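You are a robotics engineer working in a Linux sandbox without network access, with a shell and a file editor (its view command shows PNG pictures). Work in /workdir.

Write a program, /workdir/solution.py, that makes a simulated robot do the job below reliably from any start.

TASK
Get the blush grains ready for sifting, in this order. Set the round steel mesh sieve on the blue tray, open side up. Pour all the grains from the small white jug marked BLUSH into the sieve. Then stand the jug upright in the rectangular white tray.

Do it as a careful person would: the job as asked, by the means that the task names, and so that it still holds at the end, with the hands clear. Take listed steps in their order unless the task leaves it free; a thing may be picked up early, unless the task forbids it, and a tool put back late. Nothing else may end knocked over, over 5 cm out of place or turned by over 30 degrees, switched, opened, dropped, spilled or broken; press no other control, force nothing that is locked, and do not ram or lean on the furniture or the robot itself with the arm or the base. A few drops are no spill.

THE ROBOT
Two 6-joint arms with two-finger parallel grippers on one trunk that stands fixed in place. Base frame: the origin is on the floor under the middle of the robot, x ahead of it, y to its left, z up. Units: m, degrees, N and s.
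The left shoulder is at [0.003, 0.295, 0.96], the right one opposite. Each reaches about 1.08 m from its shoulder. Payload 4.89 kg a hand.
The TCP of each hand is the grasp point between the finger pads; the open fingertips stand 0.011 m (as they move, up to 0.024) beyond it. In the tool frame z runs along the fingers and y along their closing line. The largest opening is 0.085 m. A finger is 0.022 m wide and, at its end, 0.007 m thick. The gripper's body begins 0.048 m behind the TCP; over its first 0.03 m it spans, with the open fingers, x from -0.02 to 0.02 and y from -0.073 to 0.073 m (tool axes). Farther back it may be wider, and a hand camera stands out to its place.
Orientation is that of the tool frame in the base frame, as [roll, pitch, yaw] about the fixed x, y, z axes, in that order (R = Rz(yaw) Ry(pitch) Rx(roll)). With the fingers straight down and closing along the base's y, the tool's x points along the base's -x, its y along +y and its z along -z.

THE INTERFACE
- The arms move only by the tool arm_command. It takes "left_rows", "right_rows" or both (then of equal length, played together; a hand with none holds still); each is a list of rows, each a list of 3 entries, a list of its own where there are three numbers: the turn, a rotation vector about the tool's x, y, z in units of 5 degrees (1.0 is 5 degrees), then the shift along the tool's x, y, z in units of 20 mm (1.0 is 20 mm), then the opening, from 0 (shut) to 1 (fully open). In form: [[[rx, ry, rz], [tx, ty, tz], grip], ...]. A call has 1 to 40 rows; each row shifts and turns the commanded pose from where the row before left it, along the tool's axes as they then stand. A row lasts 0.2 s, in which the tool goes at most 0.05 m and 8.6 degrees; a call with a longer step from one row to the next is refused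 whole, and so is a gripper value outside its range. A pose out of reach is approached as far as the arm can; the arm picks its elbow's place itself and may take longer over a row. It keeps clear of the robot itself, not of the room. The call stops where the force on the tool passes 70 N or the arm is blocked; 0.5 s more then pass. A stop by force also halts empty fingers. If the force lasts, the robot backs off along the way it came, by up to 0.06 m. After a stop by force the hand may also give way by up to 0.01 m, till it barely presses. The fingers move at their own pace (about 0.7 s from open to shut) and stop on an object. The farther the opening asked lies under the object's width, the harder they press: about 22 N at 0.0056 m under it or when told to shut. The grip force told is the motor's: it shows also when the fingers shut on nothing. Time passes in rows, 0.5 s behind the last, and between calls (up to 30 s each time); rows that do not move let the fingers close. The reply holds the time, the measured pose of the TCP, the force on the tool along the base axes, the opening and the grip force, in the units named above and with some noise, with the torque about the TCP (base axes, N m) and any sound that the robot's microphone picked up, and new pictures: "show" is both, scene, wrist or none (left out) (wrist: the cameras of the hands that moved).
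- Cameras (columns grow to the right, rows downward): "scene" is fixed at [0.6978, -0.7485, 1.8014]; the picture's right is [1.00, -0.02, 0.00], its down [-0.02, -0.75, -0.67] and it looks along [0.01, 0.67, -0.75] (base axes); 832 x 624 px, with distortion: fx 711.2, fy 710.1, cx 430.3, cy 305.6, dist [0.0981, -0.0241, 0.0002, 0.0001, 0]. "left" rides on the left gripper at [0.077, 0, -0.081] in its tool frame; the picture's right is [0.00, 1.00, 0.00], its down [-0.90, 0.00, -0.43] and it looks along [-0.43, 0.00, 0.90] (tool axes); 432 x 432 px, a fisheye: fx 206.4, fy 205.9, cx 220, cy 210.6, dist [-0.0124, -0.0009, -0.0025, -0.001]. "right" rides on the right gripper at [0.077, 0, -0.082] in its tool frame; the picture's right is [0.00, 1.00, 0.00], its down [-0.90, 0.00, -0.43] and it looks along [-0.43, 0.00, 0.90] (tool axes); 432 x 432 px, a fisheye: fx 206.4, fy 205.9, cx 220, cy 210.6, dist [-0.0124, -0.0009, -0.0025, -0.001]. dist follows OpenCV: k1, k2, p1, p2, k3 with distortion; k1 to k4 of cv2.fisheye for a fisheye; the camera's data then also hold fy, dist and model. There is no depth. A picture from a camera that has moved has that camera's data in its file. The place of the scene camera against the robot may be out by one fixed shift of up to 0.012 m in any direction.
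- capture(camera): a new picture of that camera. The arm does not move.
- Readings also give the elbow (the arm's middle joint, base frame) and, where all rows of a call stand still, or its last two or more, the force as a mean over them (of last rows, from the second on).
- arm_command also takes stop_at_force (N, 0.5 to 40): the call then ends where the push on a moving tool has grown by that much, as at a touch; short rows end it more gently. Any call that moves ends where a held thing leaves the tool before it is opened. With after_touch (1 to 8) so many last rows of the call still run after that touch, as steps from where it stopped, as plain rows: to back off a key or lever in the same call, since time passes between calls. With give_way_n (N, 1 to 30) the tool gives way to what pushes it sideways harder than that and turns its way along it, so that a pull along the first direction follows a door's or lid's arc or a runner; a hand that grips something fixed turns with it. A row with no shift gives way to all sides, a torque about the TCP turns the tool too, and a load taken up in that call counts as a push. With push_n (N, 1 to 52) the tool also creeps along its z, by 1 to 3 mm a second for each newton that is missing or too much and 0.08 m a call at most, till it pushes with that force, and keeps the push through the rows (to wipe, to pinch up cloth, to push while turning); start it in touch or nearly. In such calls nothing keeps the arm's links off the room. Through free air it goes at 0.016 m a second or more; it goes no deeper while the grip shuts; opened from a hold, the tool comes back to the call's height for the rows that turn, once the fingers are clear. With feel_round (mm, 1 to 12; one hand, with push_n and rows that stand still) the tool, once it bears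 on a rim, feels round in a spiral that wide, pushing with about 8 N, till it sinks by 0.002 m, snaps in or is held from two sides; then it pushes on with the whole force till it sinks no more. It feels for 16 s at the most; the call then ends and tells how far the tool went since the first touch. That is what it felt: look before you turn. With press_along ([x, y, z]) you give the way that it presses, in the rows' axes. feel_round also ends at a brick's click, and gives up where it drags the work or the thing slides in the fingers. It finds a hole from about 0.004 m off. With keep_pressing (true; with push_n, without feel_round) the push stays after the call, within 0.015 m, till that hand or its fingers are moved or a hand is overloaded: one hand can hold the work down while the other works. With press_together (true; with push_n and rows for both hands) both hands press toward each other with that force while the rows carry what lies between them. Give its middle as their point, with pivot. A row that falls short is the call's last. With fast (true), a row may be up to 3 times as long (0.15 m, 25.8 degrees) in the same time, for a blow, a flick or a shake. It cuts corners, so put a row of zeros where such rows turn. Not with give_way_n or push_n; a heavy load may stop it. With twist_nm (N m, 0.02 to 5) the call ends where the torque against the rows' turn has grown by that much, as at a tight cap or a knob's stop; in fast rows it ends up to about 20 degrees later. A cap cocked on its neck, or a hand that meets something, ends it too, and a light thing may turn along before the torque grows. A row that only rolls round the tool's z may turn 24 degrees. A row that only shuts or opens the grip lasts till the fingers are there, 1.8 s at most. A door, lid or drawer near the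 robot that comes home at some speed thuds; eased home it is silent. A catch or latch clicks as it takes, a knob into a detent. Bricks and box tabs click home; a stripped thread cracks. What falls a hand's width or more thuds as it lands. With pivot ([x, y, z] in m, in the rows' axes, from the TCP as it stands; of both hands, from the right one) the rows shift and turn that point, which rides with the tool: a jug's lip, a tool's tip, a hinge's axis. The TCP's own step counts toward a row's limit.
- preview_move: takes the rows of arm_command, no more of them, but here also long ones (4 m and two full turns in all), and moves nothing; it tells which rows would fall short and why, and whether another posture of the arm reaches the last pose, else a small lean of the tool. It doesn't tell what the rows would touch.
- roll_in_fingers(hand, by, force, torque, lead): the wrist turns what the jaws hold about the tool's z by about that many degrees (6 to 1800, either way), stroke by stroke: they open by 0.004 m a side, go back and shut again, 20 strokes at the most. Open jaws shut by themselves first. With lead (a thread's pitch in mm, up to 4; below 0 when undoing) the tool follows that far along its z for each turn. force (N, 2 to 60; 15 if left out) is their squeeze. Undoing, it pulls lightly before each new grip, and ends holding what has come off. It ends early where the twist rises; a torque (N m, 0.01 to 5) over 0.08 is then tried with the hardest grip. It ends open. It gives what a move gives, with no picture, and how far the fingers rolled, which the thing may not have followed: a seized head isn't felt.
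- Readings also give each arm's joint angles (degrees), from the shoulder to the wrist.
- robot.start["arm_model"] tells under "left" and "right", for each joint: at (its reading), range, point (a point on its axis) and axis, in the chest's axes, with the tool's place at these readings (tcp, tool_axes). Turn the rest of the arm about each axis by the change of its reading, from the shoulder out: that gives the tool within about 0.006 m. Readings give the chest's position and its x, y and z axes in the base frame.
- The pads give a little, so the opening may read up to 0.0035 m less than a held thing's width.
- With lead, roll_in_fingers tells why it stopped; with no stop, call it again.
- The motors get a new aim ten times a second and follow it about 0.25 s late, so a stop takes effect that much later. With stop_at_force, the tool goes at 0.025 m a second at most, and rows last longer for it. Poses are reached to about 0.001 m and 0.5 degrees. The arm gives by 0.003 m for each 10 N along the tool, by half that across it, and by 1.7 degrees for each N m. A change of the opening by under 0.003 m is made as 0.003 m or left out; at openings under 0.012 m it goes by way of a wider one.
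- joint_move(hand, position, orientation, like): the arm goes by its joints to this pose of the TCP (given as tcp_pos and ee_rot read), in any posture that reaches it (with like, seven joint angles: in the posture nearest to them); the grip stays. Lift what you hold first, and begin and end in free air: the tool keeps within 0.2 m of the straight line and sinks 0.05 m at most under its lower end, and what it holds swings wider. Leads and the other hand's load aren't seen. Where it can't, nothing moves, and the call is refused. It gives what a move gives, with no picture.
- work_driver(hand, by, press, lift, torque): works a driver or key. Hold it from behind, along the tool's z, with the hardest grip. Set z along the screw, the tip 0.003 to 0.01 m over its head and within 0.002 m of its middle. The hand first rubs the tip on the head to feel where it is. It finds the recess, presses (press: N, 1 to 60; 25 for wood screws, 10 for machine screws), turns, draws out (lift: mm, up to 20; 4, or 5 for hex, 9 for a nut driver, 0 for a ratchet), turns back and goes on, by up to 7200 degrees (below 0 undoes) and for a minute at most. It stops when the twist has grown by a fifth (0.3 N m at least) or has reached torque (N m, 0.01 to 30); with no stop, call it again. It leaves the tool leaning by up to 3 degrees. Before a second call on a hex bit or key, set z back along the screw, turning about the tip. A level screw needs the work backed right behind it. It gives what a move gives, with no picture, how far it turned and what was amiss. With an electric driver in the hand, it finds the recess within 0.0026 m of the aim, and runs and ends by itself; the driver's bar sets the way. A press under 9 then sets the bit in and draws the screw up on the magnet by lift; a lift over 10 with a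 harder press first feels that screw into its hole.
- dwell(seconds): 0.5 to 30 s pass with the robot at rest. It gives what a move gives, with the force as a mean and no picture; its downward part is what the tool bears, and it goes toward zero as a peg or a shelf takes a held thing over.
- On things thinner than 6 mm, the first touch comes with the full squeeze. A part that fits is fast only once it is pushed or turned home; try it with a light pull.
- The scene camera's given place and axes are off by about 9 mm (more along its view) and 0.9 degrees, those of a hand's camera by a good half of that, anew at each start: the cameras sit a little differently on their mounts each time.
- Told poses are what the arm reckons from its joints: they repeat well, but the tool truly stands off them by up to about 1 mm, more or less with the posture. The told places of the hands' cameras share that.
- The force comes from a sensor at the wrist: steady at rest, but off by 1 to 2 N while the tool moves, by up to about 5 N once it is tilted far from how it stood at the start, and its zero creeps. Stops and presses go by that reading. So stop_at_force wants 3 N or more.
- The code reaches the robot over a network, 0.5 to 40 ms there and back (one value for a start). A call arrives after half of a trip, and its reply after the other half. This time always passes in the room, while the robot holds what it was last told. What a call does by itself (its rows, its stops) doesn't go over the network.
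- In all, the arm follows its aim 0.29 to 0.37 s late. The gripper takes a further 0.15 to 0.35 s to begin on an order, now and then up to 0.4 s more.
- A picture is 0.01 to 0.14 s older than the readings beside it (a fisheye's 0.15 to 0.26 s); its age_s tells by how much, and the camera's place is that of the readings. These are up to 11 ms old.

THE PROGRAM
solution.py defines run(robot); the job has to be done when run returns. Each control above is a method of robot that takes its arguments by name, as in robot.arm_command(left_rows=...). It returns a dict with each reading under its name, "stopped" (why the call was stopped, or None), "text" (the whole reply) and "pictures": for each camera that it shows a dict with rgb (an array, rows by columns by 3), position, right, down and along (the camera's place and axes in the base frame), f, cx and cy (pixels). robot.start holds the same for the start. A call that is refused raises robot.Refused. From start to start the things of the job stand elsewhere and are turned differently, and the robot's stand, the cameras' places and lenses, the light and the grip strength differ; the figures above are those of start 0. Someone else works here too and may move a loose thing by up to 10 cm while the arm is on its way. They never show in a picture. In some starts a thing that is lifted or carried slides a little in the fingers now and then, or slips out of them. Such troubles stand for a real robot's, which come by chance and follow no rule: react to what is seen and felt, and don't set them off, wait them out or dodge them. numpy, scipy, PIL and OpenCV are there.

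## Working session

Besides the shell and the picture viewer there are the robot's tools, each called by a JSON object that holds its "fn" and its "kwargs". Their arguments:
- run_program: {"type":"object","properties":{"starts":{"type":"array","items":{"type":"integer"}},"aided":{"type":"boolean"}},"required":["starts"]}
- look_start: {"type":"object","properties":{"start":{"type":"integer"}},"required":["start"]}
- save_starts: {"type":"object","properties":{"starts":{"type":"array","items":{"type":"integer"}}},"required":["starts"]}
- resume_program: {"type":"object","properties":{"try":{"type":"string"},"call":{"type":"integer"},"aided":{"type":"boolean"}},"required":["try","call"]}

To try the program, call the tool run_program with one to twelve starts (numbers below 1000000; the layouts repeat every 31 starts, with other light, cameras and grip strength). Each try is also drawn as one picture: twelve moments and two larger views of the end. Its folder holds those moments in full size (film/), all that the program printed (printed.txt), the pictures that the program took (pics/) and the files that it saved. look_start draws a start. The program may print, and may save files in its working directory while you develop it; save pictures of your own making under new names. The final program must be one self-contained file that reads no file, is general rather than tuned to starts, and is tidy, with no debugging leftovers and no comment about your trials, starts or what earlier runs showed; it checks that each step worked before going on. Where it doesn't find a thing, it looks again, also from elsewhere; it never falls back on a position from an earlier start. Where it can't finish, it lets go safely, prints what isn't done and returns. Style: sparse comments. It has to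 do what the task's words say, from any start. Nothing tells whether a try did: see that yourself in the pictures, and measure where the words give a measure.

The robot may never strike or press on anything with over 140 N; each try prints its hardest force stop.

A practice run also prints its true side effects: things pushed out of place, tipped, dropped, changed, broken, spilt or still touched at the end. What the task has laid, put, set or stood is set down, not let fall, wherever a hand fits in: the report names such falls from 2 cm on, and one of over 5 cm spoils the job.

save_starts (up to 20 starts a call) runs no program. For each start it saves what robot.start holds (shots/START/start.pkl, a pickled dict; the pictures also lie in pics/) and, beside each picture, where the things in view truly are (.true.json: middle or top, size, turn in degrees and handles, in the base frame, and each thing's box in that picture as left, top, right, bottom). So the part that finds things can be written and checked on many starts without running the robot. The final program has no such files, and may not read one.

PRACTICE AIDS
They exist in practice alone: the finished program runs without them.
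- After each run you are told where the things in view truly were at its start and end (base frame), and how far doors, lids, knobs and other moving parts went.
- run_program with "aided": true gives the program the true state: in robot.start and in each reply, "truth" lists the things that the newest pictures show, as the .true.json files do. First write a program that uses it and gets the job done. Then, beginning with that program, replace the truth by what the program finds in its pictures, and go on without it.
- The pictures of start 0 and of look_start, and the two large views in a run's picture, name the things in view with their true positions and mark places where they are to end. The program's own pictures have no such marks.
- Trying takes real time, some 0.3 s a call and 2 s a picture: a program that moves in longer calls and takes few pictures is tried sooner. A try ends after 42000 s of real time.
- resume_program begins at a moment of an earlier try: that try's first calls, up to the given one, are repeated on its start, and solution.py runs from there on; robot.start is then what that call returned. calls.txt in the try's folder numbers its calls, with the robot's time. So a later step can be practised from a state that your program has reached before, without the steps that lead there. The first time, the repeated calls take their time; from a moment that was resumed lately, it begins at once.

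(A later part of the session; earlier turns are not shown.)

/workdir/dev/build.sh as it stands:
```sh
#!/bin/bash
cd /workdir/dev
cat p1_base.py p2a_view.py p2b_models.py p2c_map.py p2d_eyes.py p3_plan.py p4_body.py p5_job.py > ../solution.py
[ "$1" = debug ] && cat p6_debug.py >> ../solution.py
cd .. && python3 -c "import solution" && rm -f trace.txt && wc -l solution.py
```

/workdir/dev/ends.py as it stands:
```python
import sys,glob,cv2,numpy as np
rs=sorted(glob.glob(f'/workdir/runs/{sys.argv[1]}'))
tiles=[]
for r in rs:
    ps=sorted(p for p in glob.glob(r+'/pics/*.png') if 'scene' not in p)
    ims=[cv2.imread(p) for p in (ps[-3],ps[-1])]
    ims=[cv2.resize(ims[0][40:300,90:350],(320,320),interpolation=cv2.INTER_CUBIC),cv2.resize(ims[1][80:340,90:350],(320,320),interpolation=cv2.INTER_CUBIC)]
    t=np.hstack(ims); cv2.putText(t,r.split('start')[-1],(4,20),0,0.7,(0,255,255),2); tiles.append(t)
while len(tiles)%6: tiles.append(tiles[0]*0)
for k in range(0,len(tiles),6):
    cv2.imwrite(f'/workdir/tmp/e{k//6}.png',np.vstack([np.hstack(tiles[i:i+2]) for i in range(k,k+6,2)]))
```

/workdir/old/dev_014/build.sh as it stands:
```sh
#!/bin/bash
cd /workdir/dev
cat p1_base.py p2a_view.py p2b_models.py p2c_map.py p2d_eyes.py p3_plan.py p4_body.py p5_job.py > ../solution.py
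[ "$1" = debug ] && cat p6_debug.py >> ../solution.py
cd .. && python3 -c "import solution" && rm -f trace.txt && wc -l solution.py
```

```bash
cd /workdir; rm -f tmp/seed.pkl; dev/build.sh; awk 'length>120' solution.py; grep -c "pickle\|truth\|trace\|_Spy" solution.py; cp solution.py old/final_candidate2.py; md5sum solution.py; tail -8 solution.py
```

```text
1412 solution.py
0
a56b0bbedc418ce6ab5e547efb22f763  solution.py
        return [text for text, holds in checks.items() if not holds]


def run(robot):
    job = Job(robot)
    job.work()
    open_points = job.not_done()
    print("Not done: " + "; ".join(open_points) if open_points else "Done.")
```

{"fn": "run_program", "kwargs": {"starts": [1024,1025,1026,1027,1028,1029,1030,1031,1032,1033,1034,1035]}}

```text
start 1024: the program ran to its end; ended at 176 s after 59 calls; force stops 0; side effects: none; picture: runs/026_start1024/film.png
truly, at the start (base frame, m): test sieve middle [0.782, -0.341, 0.905], turned 42.0 degrees; catch tray middle [0.736, -0.039, 0.905], turned 0.0 degrees; blush jug middle [0.582, 0.268, 0.92], turned 70.0 degrees; tray middle [1.062, 0.203, 0.9], turned 2.0 degrees
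truly, at the end (base frame, m): test sieve middle [0.737, -0.039, 0.955], turned 50.0 degrees; catch tray middle [0.736, -0.039, 0.905], turned 0.0 degrees; blush jug middle [1.061, 0.203, 0.924], turned -17.0 degrees; tray middle [1.062, 0.203, 0.9], turned 2.0 degrees; beaker middle [0.582, 0.42, 0.925], turned -172.0 degrees; weighing dish middle [0.62, 0.61, 0.89], turned 180.0 degrees; bench brush middle [0.749, -0.55, 0.919], turned -175.0 degrees
truly, parts that move: stirrer plate stir dial turns from 0 (shut) to 180 (open) degrees: 0 at the start, 0 to 0 on the way, 0 at the end; stirrer plate heat dial turns from 270 (shut) to 0 (open) degrees: 270 at the start, 270 to 270 on the way, 270 at the end; lab balance side door slides from 0 (shut) to 108 (open) mm: 0 at the start, 0 to 0 on the way, 0 at the end; lab balance tare button slides from 0 (shut) to 2 (open) mm: -0 at the start, -0 to -0 on the way, -0 at the end
Done.

start 1025: the program ran to its end; ended at 195 s after 76 calls; force stops 0; side effects: none; picture: runs/026_start1025/film.png
truly, at the start (base frame, m): test sieve middle [0.643, -0.299, 0.905], turned -75.0 degrees; catch tray middle [0.721, 0.01, 0.905], turned 135.0 degrees; blush jug middle [0.849, 0.294, 0.92], turned -172.0 degrees; tray middle [1.055, 0.098, 0.9], turned 83.0 degrees
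truly, at the end (base frame, m): test sieve middle [0.723, 0.01, 0.955], turned -72.0 degrees; catch tray middle [0.721, 0.01, 0.905], turned 135.0 degrees; blush jug middle [1.054, 0.099, 0.924], turned -33.0 degrees; tray middle [1.055, 0.098, 0.9], turned 83.0 degrees; weighing dish middle [0.62, 0.66, 0.89], turned -180.0 degrees; bench brush middle [0.75, -0.5, 0.919], turned -175.0 degrees; beaker middle [0.723, 0.47, 0.925], turned -171.0 degrees
truly, parts that move: stirrer plate stir dial turns from 0 (shut) to 180 (open) degrees: 0 at the start, 0 to 0 on the way, 0 at the end; stirrer plate heat dial turns from 270 (shut) to 0 (open) degrees: 270 at the start, 270 to 270 on the way, 270 at the end; lab balance side door slides from 0 (shut) to 108 (open) mm: 0 at the start, 0 to 0 on the way, 0 at the end
Done.

start 1026: the program ran to its end; ended at 480 s after 176 calls; force stops 0; side effects: none; picture: runs/026_start1026/film.png
truly, at the start (base frame, m): test sieve middle [0.743, -0.399, 0.905], turned -88.0 degrees; catch tray middle [0.605, -0.127, 0.905], turned -156.0 degrees; blush jug middle [0.83, 0.263, 0.92], turned 21.0 degrees; tray middle [1.024, -0.059, 0.9], turned 106.0 degrees
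truly, at the end (base frame, m): test sieve middle [0.603, -0.119, 0.955], turned -84.0 degrees; catch tray middle [0.605, -0.127, 0.905], turned -156.0 degrees; blush jug middle [1.023, -0.06, 0.924], turned 40.0 degrees; tray middle [1.024, -0.059, 0.9], turned 106.0 degrees; bench brush middle [0.75, -0.55, 0.919], turned -175.0 degrees
truly, parts that move: stirrer plate stir dial turns from 0 (shut) to 180 (open) degrees: 0 at the start, 0 to 0 on the way, 0 at the end; stirrer plate heat dial turns from 270 (shut) to 0 (open) degrees: 270 at the start, 270 to 270 on the way, 270 at the end; lab balance side door slides from 0 (shut) to 108 (open) mm: 0 at the start, 0 to 0 on the way, 0 at the end; lab balance tare button slides from 0 (shut) to 2 (open) mm: -0 at the start, -0 to -0 on the way, -0 at the end
Trouble: the sieve has slid far in the fingers
Trouble: the right arm stopped in row 3 (right hand): the held thing left the tool; the commanded pose is now the measured one
Trouble: the left arm stopped in row 1 (left hand): the held thing left the tool; the commanded pose is now the measured one
Trouble: the left arm stopped in row 3 (left hand): the held thing left the tool; the commanded pose is now the measured one
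Done.

start 1027: the program ran to its end; ended at 167 s after 59 calls; force stops 0; side effects: none; picture: runs/026_start1027/film.png
truly, at the start (base frame, m): test sieve middle [0.889, -0.156, 0.905], turned -92.0 degrees; catch tray middle [0.6, 0.093, 0.905], turned -110.0 degrees; blush jug middle [0.614, 0.375, 0.92], turned 145.0 degrees; tray middle [0.954, 0.1, 0.9], turned -178.0 degrees
truly, at the end (base frame, m): test sieve middle [0.599, 0.094, 0.955], turned -85.0 degrees; catch tray middle [0.6, 0.093, 0.905], turned -110.0 degrees; blush jug middle [0.954, 0.099, 0.924], turned -24.0 degrees; tray middle [0.954, 0.1, 0.9], turned -178.0 degrees; beaker middle [0.64, 0.515, 0.925], turned -172.0 degrees; weighing dish middle [0.62, 0.66, 0.89], turned 180.0 degrees; bench brush middle [0.749, -0.5, 0.919], turned -175.0 degrees
truly, parts that move: stirrer plate stir dial turns from 0 (shut) to 180 (open) degrees: 0 at the start, 0 to 0 on the way, 0 at the end; stirrer plate heat dial turns from 270 (shut) to 0 (open) degrees: 270 at the start, 270 to 270 on the way, 270 at the end; lab balance side door slides from 0 (shut) to 108 (open) mm: 0 at the start, 0 to 0 on the way, 0 at the end
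Done.

start 1028: the program ran to its end; ended at 207 s after 77 calls; force stops 0; side effects: none; picture: runs/026_start1028/film.png
truly, at the start (base frame, m): test sieve middle [0.655, -0.313, 0.905], turned 104.0 degrees; catch tray middle [0.689, 0.007, 0.905], turned 115.0 degrees; blush jug middle [0.628, 0.289, 0.92], turned -86.0 degrees; tray middle [0.965, 0.217, 0.9], turned 180.0 degrees
truly, at the end (base frame, m): test sieve middle [0.687, 0.008, 0.955], turned 114.0 degrees; catch tray middle [0.689, 0.007, 0.905], turned 115.0 degrees; blush jug middle [0.963, 0.218, 0.924], turned -17.0 degrees; tray middle [0.965, 0.217, 0.9], turned 180.0 degrees; beaker middle [0.593, 0.42, 0.925], turned -172.0 degrees; weighing dish middle [0.67, 0.61, 0.89], turned 180.0 degrees
truly, parts that move: stirrer plate stir dial turns from 0 (shut) to 180 (open) degrees: 0 at the start, 0 to 0 on the way, 0 at the end; stirrer plate heat dial turns from 270 (shut) to 0 (open) degrees: 270 at the start, 270 to 270 on the way, 270 at the end; lab balance side door slides from 0 (shut) to 108 (open) mm: 0 at the start, 0 to 0 on the way, 0 at the end; lab balance tare button slides from 0 (shut) to 2 (open) mm: -0 at the start, -0 to -0 on the way, -0 at the end
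Done.

start 1029: the program ran to its end; ended at 216 s after 79 calls; force stops 0; side effects: none; picture: runs/026_start1029/film.png
truly, at the start (base frame, m): test sieve middle [0.753, -0.287, 0.905], turned 58.0 degrees; catch tray middle [0.77, 0.042, 0.905], turned -90.0 degrees; blush jug middle [0.62, 0.115, 0.92], turned 109.0 degrees; tray middle [1.006, 0.151, 0.9], turned 131.0 degrees
truly, at the end (base frame, m): test sieve middle [0.768, 0.041, 0.955], turned 58.0 degrees; catch tray middle [0.77, 0.042, 0.905], turned -90.0 degrees; blush jug middle [1.005, 0.152, 0.924], turned -20.0 degrees; tray middle [1.006, 0.151, 0.9], turned 131.0 degrees; beaker middle [0.69, 0.522, 0.925], turned -171.0 degrees
truly, parts that move: stirrer plate stir dial turns from 0 (shut) to 180 (open) degrees: 0 at the start, 0 to 0 on the way, 0 at the end; stirrer plate heat dial turns from 270 (shut) to 0 (open) degrees: 270 at the start, 270 to 270 on the way, 270 at the end
Done.

start 1030: the program ran to its end; ended at 202 s after 76 calls; force stops 0; side effects: none; picture: runs/026_start1030/film.png
truly, at the start (base frame, m): test sieve middle [0.731, -0.206, 0.905], turned -140.0 degrees; catch tray middle [0.65, 0.118, 0.905], turned -47.0 degrees; blush jug middle [0.662, 0.412, 0.92], turned -107.0 degrees; tray middle [1.071, 0.243, 0.9], turned -3.0 degrees
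truly, at the end (base frame, m): test sieve middle [0.649, 0.118, 0.955], turned -147.0 degrees; catch tray middle [0.65, 0.118, 0.905], turned -47.0 degrees; blush jug middle [1.07, 0.243, 0.924], turned -15.0 degrees; tray middle [1.071, 0.243, 0.9], turned -3.0 degrees; beaker middle [0.64, 0.554, 0.925], turned -171.0 degrees; bench brush middle [0.75, -0.45, 0.919], turned -175.0 degrees
truly, parts that move: stirrer plate stir dial turns from 0 (shut) to 180 (open) degrees: 0 at the start, 0 to 0 on the way, 0 at the end; stirrer plate heat dial turns from 270 (shut) to 0 (open) degrees: 270 at the start, 270 to 270 on the way, 270 at the end
Done.

start 1031: the program ran to its end; ended at 162 s after 58 calls; force stops 0; side effects: none; picture: runs/026_start1031/film.png
truly, at the start (base frame, m): test sieve middle [0.697, -0.248, 0.905], turned 116.0 degrees; catch tray middle [0.636, 0.014, 0.905], turned 179.0 degrees; blush jug middle [0.617, 0.397, 0.92], turned -161.0 degrees; tray middle [0.995, 0.304, 0.9], turned -146.0 degrees; beaker middle [0.616, 0.52, 0.925], turned -172.0 degrees
truly, at the end (base frame, m): test sieve middle [0.636, 0.014, 0.955], turned 119.0 degrees; catch tray middle [0.636, 0.014, 0.905], turned 179.0 degrees; blush jug middle [0.991, 0.302, 0.924], turned -12.0 degrees; tray middle [0.995, 0.304, 0.9], turned -146.0 degrees; beaker middle [0.616, 0.52, 0.925], turned -172.0 degrees
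truly, parts that move: stirrer plate stir dial turns from 0 (shut) to 180 (open) degrees: 0 at the start, 0 to 0 on the way, 0 at the end; stirrer plate heat dial turns from 270 (shut) to 0 (open) degrees: 270 at the start, 270 to 270 on the way, 270 at the end
Done.

start 1032: the program ran to its end; ended at 177 s after 66 calls; force stops 0; side effects: none; picture: runs/026_start1032/film.png
truly, at the start (base frame, m): test sieve middle [0.727, -0.265, 0.905], turned 70.0 degrees; catch tray middle [0.698, 0.023, 0.905], turned 120.0 degrees; blush jug middle [0.619, 0.413, 0.92], turned -21.0 degrees; tray middle [1.055, 0.126, 0.9], turned 105.0 degrees
truly, at the end (base frame, m): test sieve middle [0.698, 0.025, 0.955], turned 62.0 degrees; catch tray middle [0.698, 0.023, 0.905], turned 120.0 degrees; blush jug middle [1.053, 0.126, 0.924], turned -21.0 degrees; tray middle [1.055, 0.126, 0.9], turned 105.0 degrees; bench brush middle [0.75, -0.45, 0.919], turned -175.0 degrees; weighing dish middle [0.62, 0.71, 0.89], turned -180.0 degrees
truly, parts that move: stirrer plate stir dial turns from 0 (shut) to 180 (open) degrees: 0 at the start, 0 to 0 on the way, 0 at the end; stirrer plate heat dial turns from 270 (shut) to 0 (open) degrees: 270 at the start, 270 to 270 on the way, 270 at the end
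Done.

start 1033: the program ran to its end; ended at 150 s after 58 calls; force stops 0; side effects: none; picture: runs/026_start1033/film.png
truly, at the start (base frame, m): test sieve middle [0.665, -0.195, 0.905], turned 70.0 degrees; catch tray middle [0.673, 0.04, 0.905], turned -178.0 degrees; blush jug middle [0.667, 0.208, 0.92], turned -94.0 degrees; tray middle [0.915, 0.156, 0.9], turned 63.0 degrees; beaker middle [0.601, 0.47, 0.925], turned -172.0 degrees
truly, at the end (base frame, m): test sieve middle [0.675, 0.04, 0.955], turned 65.0 degrees; catch tray middle [0.673, 0.04, 0.905], turned -178.0 degrees; blush jug middle [0.915, 0.156, 0.924], turned 2.0 degrees; tray middle [0.915, 0.156, 0.9], turned 63.0 degrees; beaker middle [0.601, 0.47, 0.925], turned -172.0 degrees; weighing dish middle [0.67, 0.66, 0.89], turned 180.0 degrees
truly, parts that move: stirrer plate stir dial turns from 0 (shut) to 180 (open) degrees: 0 at the start, 0 to 0 on the way, 0 at the end; stirrer plate heat dial turns from 270 (shut) to 0 (open) degrees: 270 at the start, 270 to 270 on the way, 270 at the end
Done.

start 1034: the program ran to its end; ended at 166 s after 59 calls; force stops 0; side effects: none; picture: runs/026_start1034/film.png
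truly, at the start (base frame, m): test sieve middle [0.689, -0.314, 0.905], turned -138.0 degrees; catch tray middle [0.649, 0.035, 0.905], turned 96.0 degrees; blush jug middle [0.714, 0.308, 0.92], turned -28.0 degrees; tray middle [1.08, 0.154, 0.9], turned -25.0 degrees
truly, at the end (base frame, m): test sieve middle [0.65, 0.034, 0.955], turned -133.0 degrees; catch tray middle [0.649, 0.035, 0.905], turned 96.0 degrees; blush jug middle [1.077, 0.156, 0.924], turned -19.0 degrees; tray middle [1.08, 0.154, 0.9], turned -25.0 degrees; beaker middle [0.596, 0.47, 0.925], turned -171.0 degrees
truly, parts that move: stirrer plate stir dial turns from 0 (shut) to 180 (open) degrees: 0 at the start, 0 to 0 on the way, 0 at the end; stirrer plate heat dial turns from 270 (shut) to 0 (open) degrees: 270 at the start, 270 to 270 on the way, 270 at the end
Done.

start 1035: the program ran to its end; ended at 150 s after 58 calls; force stops 0; side effects: none; picture: runs/026_start1035/film.png
truly, at the start (base frame, m): test sieve middle [0.672, -0.391, 0.905], turned -10.0 degrees; catch tray middle [0.75, -0.082, 0.905], turned -152.0 degrees; blush jug middle [0.714, 0.301, 0.92], turned 90.0 degrees; tray middle [1.006, 0.065, 0.9], turned 97.0 degrees; beaker middle [0.564, 0.42, 0.925], turned -171.0 degrees
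truly, at the end (base frame, m): test sieve middle [0.751, -0.08, 0.955], turned -13.0 degrees; catch tray middle [0.75, -0.082, 0.905], turned -152.0 degrees; blush jug middle [1.002, 0.067, 0.924], turned -26.0 degrees; tray middle [1.006, 0.065, 0.9], turned 97.0 degrees; beaker middle [0.564, 0.42, 0.925], turned -171.0 degrees; weighing dish middle [0.62, 0.61, 0.89], turned -180.0 degrees; bench brush middle [0.75, -0.55, 0.919], turned -175.0 degrees
truly, parts that move: stirrer plate stir dial turns from 0 (shut) to 180 (open) degrees: 0 at the start, 0 to 0 on the way, 0 at the end; stirrer plate heat dial turns from 270 (shut) to 0 (open) degrees: 270 at the start, 270 to 270 on the way, 270 at the end; lab balance side door slides from 0 (shut) to 108 (open) mm: 0 at the start, 0 to 0 on the way, 0 at the end; lab balance tare button slides from 0 (shut) to 2 (open) mm: -0 at the start, -0 to -0 on the way, -0 at the end
Done.
```

```bash
cd /workdir; python3 dev/ends.py '026*'; ls runs/026_start1026/pics/*.png | xargs -n1 basename | tr '\n' ' '; echo; awk '{printf "%s:%s:%s ", $1,$2,substr($4,1,3)}' runs/026_start1026/calls.txt
```

```text
000_left.png 000_right.png 000_scene.png 004_left.png 006_left.png 009_left.png 013_right.png 016_right.png 019_right.png 026_right.png 031_right.png 033_right.png 035_right.png 046_left.png 048_left.png 051_left.png 055_right.png 058_right.png 061_right.png 064_right.png 068_right.png 071_right.png 073_right.png 080_right.png 084_right.png 089_right.png 091_right.png 097_left.png 099_left.png 102_left.png 106_right.png 108_right.png 110_right.png 114_left.png 116_left.png 121_left.png 123_left.png 129_left.png 132_left.png 134_left.png 138_right.png 140_right.png 142_right.png 146_left.png 150_left.png 152_left.png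 156_left.png 162_left.png 166_left.png 170_left.png 172_left.png 174_left.png 181_left.png 184_right.png 189_right.png 191_right.png 193_right.png 199_right.png 201_right.png 207_right.png 210_right.png 
1:2.7:arm 2:5.9:arm 3:5.9:cap 4:9.0:arm 5:9.0:cap 6:15.4:arm 7:15.4:cap 8:21.8:arm 9:26.2:arm 10:26.2:cap 11:29.4:arm 12:29.4:cap 13:35.8:arm 14:35.8:cap 15:53.1:arm 16:58.4:arm 17:63.6:arm 18:63.6:cap 19:65.1:arm 20:68.1:arm 21:69.7:arm 22:69.7:cap 23:72.2:arm 24:72.2:cap 25:74.4:dwe 26:74.4:cap 27:77.7:arm 28:78.7:dwe 29:80.3:arm 30:82.1:arm 31:83.9:arm 32:88.2:arm 33:92.6:arm 34:92.6:cap 35:95.4:arm 36:95.4:cap 37:101.8:arm 38:101.8:cap 39:108.2:arm 40:112.7:arm 41:112.7:cap 42:115.5:arm 43:115.5:cap 44:121.9:arm 45:121.9:cap 46:132.4:arm 47:132.4:cap 48:133.8:arm 49:136.8:arm 50:138.5:arm 51:138.5:cap 52:140.9:arm 53:141.0:cap 54:145.0:arm 55:145.0:cap 56:146.5:arm 57:149.4:arm 58:150.4:dwe 59:151.8:arm 60:153.7:arm 61:153.7:cap 62:160.9:arm 63:166.8:arm 64:166.8:cap 65:168.2:arm 66:171.3:arm 67:172.9:arm 68:172.9:cap 69:176.0:arm 70:176.0:cap 71:177.3:arm 72:179.3:dwe 73:187.4:arm 74:191.8:arm 75:191.8:cap 76:194.8:arm 77:194.8:cap 78:201.2:arm 79:201.2:cap 80:207.6:arm 81:212.0:arm 82:212.0:cap 83:214.8:arm 84:214.8:cap 85:221.3:arm 86:221.3:cap 87:254.7:arm 88:261.2:arm 89:261.2:cap 90:263.3:arm 91:263.3:cap 92:264.8:arm 93:267.8:arm 94:270.1:arm 95:270.1:cap 96:271.9:arm 97:271.9:cap 98:272.5:arm 99:274.5:dwe 100:275.6:arm 101:276.8:arm 102:283.4:arm 103:283.4:cap 104:286.2:arm 105:286.2:cap 106:292.5:arm 107:292.6:cap 108:298.9:arm 109:303.4:arm 110:303.4:cap 111:306.1:arm 112:306.1:cap 113:312.5:arm 114:312.5:cap 115:340.3:arm 116:346.9:arm 117:347.0:cap 118:348.4:arm 119:351.4:arm 120:353.7:arm 121:353.7:cap 122:355.5:arm 123:355.5:cap 124:361.3:arm 125:366.9:arm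 126:366.9:cap 127:368.6:arm 128:371.3:arm 129:372.4:dwe 130:374.0:arm 131:375.8:arm 132:375.8:cap 133:378.1:arm 134:380.6:arm 135:380.6:cap 136:382.2:arm 137:385.2:arm 138:387.4:arm 139:387.4:cap 140:389.3:arm 141:389.3:cap 142:397.0:arm 143:397.0:cap 144:398.6:arm 145:401.0:arm 146:402.0:dwe 147:403.4:arm 148:405.2:arm 149:405.2:cap 150:413.0:arm 151:419.2:arm 152:419.3:cap 153:420.7:arm 154:423.7:arm 155:425.3:arm 156:425.4:cap 157:428.4:arm 158:428.4:cap 159:436.4:arm 160:436.4:cap 161:438.4:arm 162:446.1:arm 163:448.6:dwe 164:453.0:arm 165:453.0:cap 166:458.9:arm 167:459.0:cap 168:460.5:arm 169:463.1:arm 170:464.1:dwe 171:465.8:arm 172:467.6:arm 173:467.6:cap 174:474.8:arm 175:474.9:cap 176:479.5:arm 
```

View /workdir/tmp/e0.png

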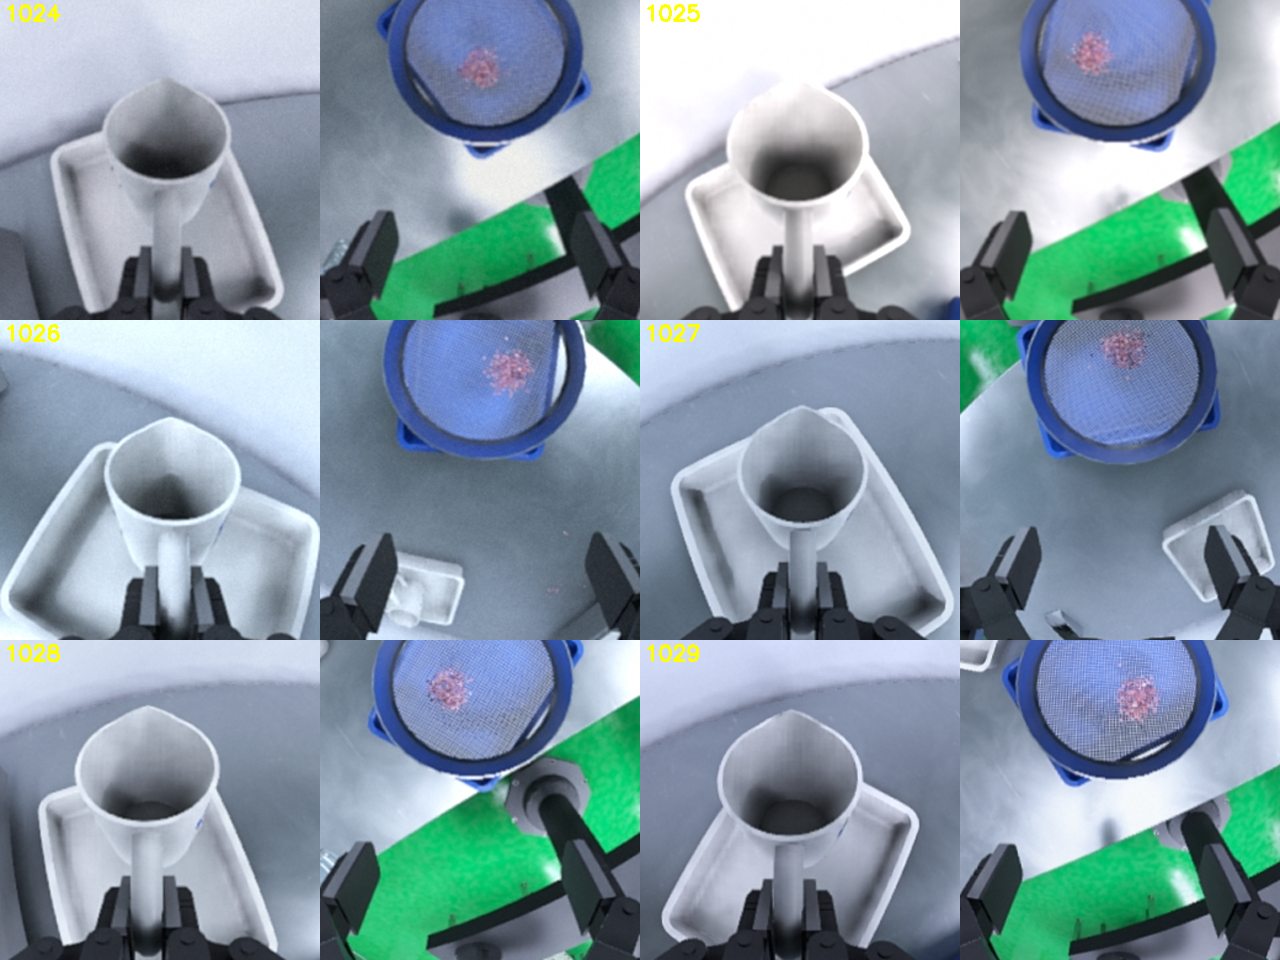

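View /workdir/tmp/e1.png

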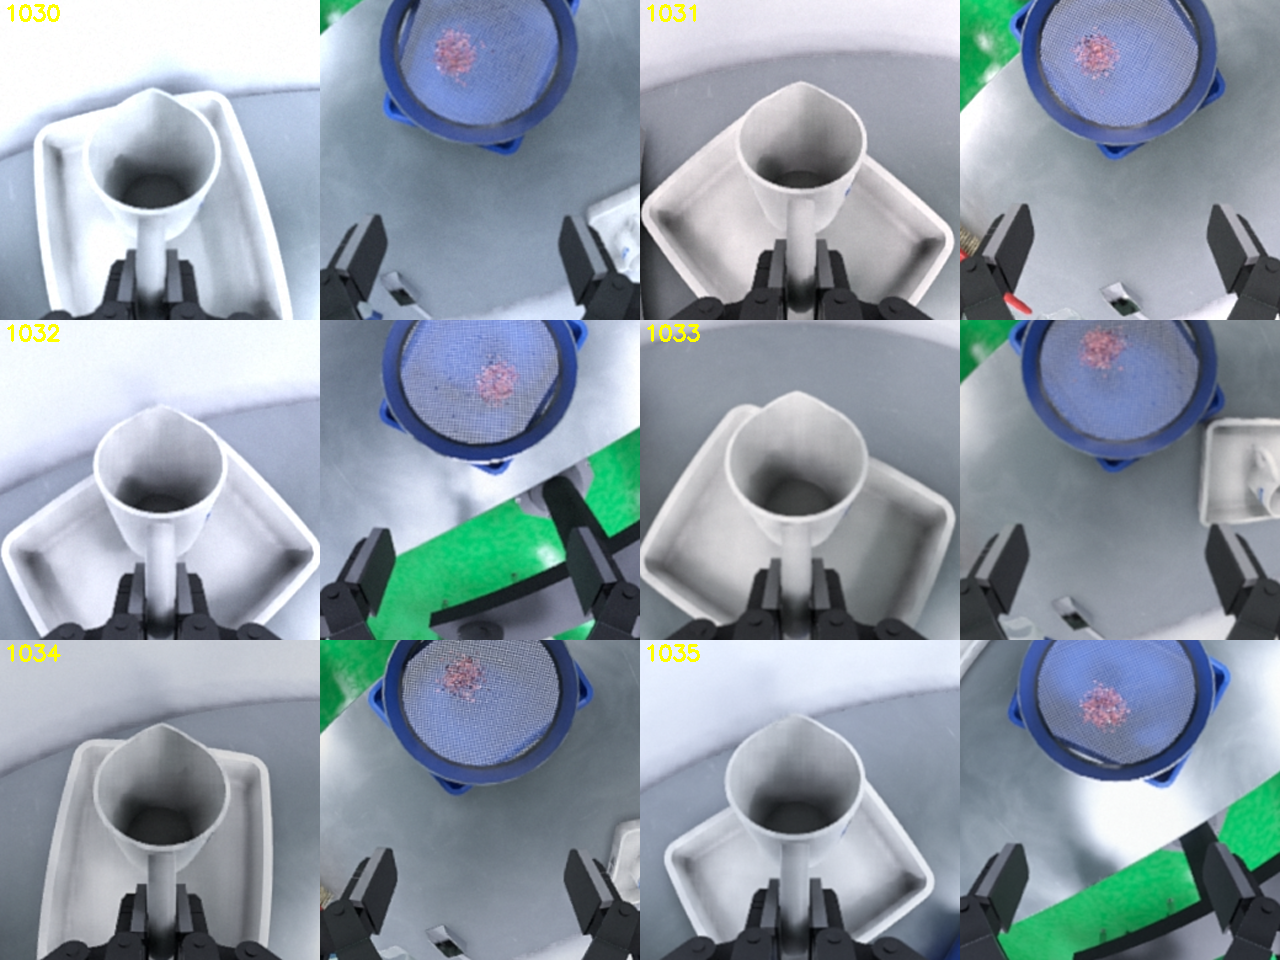

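View /workdir/runs/026_start1026/film.png

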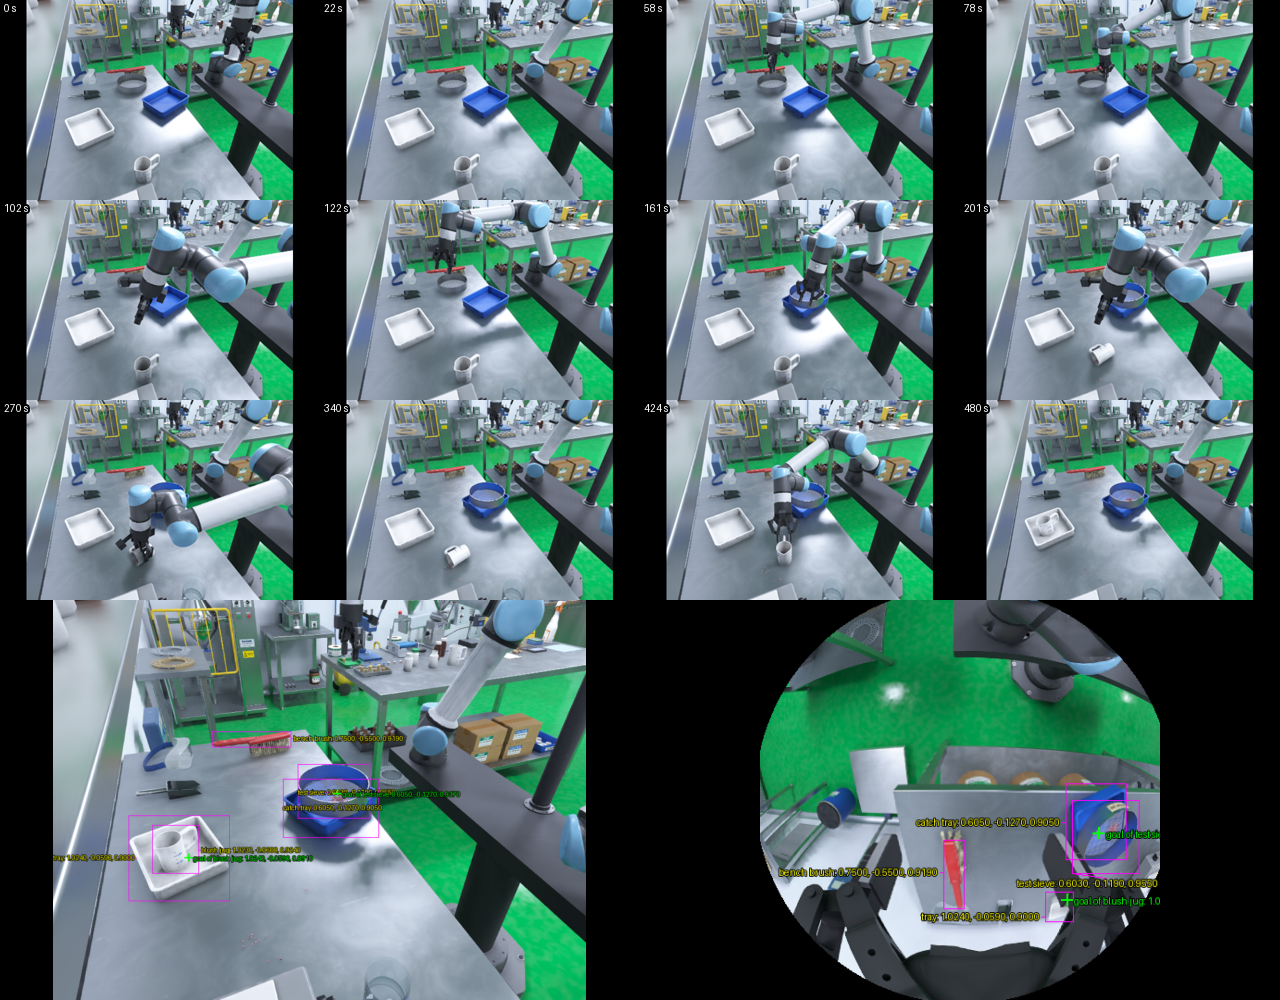

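```bash
cd /workdir; python3 - <<'E'
import cv2,numpy as np
r='/workdir/runs/026_start1026/pics/'
ns=('089_right','091_right','114_left','121_left','123_left','146_left','152_left','162_left','184_right')
ims=[]
for n in ns:
    im=cv2.imread(r+n+'.png'); cv2.putText(im,n,(4,18),0,0.6,(0,255,255),2); ims.append(im)
cv2.imwrite('/workdir/tmp/a.png',np.vstack([np.hstack(ims[i:i+3]) for i in (0,3,6)]))
E
```

```text
(no output)
```

View /workdir/tmp/a.png

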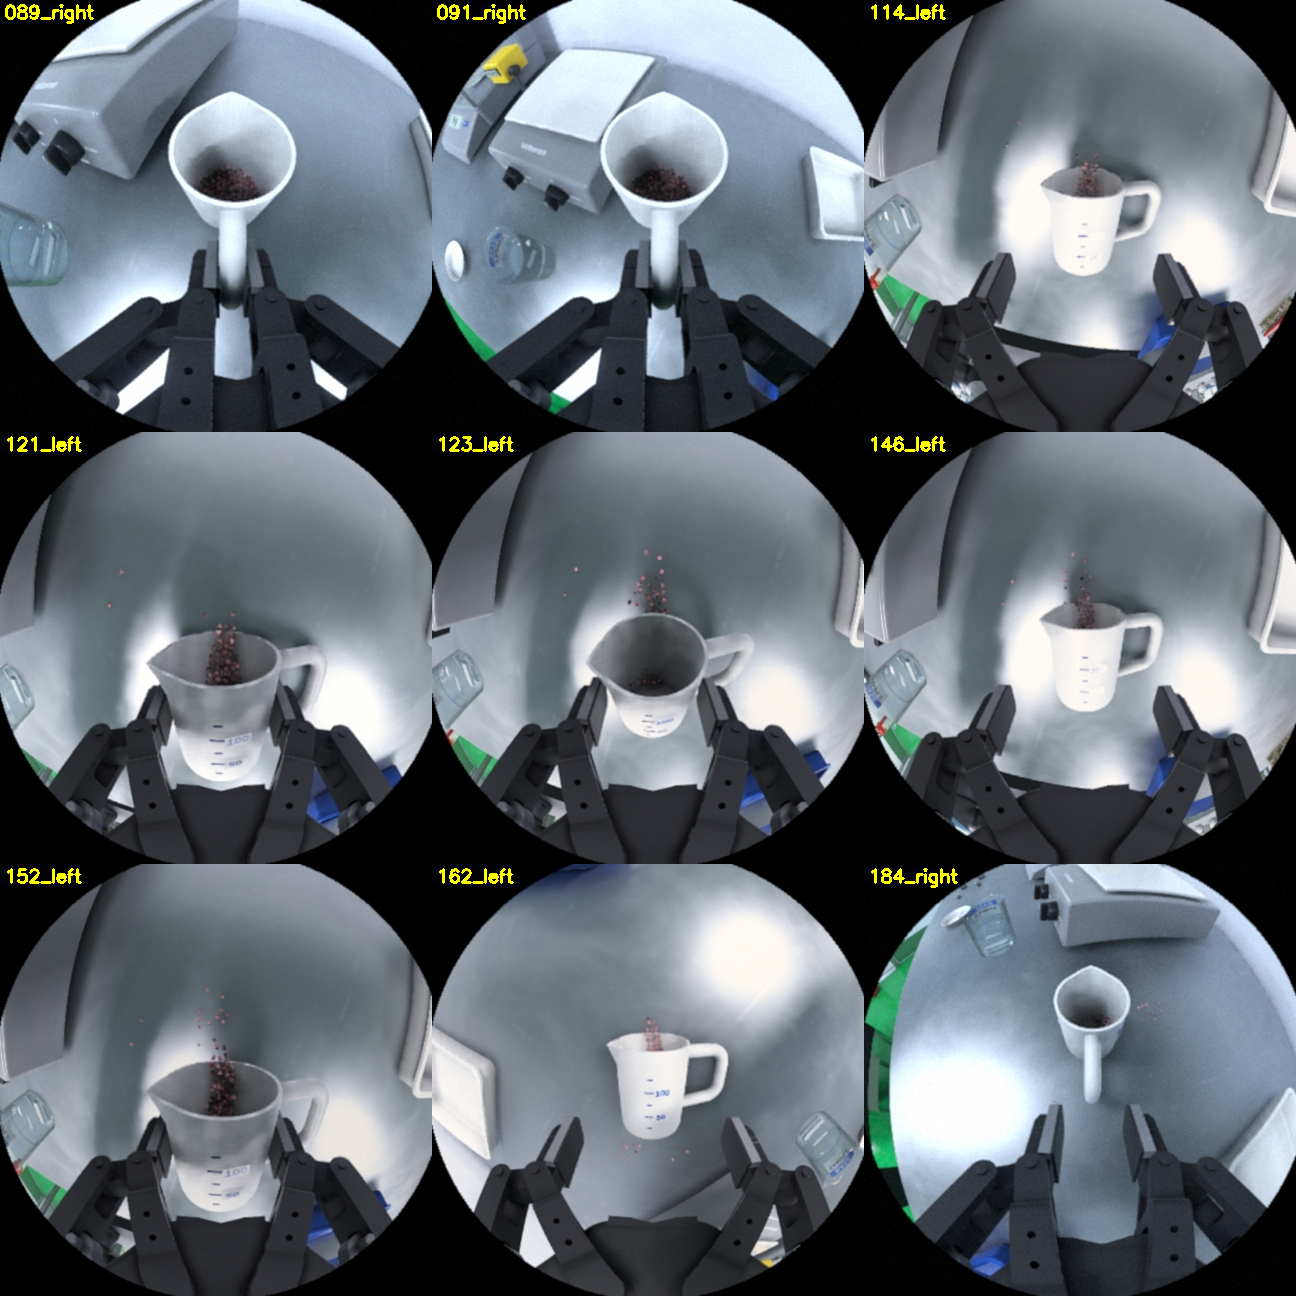

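```bash
cd /workdir && md5sum solution.py old/final_candidate2.py && wc -l solution.py && grep -n -E "open\(|pickle|truth|imwrite|np\.save|np\.load" solution.py; ls; cat dev/ends.py
```

```text
a56b0bbedc418ce6ab5e547efb22f763  solution.py
a56b0bbedc418ce6ab5e547efb22f763  old/final_candidate2.py
1412 solution.py
dev
old
pics
runs
shots
solution.py
start0
tmp
import sys,glob,cv2,numpy as np
rs=sorted(glob.glob(f'/workdir/runs/{sys.argv[1]}'))
tiles=[]
for r in rs:
    ps=sorted(p for p in glob.glob(r+'/pics/*.png') if 'scene' not in p)
    ims=[cv2.imread(p) for p in (ps[-3],ps[-1])]
    ims=[cv2.resize(ims[0][40:300,90:350],(320,320),interpolation=cv2.INTER_CUBIC),cv2.resize(ims[1][80:340,90:350],(320,320),interpolation=cv2.INTER_CUBIC)]
    t=np.hstack(ims); cv2.putText(t,r.split('start')[-1],(4,20),0,0.7,(0,255,255),2); tiles.append(t)
while len(tiles)%6: tiles.append(tiles[0]*0)
for k in range(0,len(tiles),6):
    cv2.imwrite(f'/workdir/tmp/e{k//6}.png',np.vstack([np.hstack(tiles[i:i+2]) for i in range(k,k+6,2)]))
```

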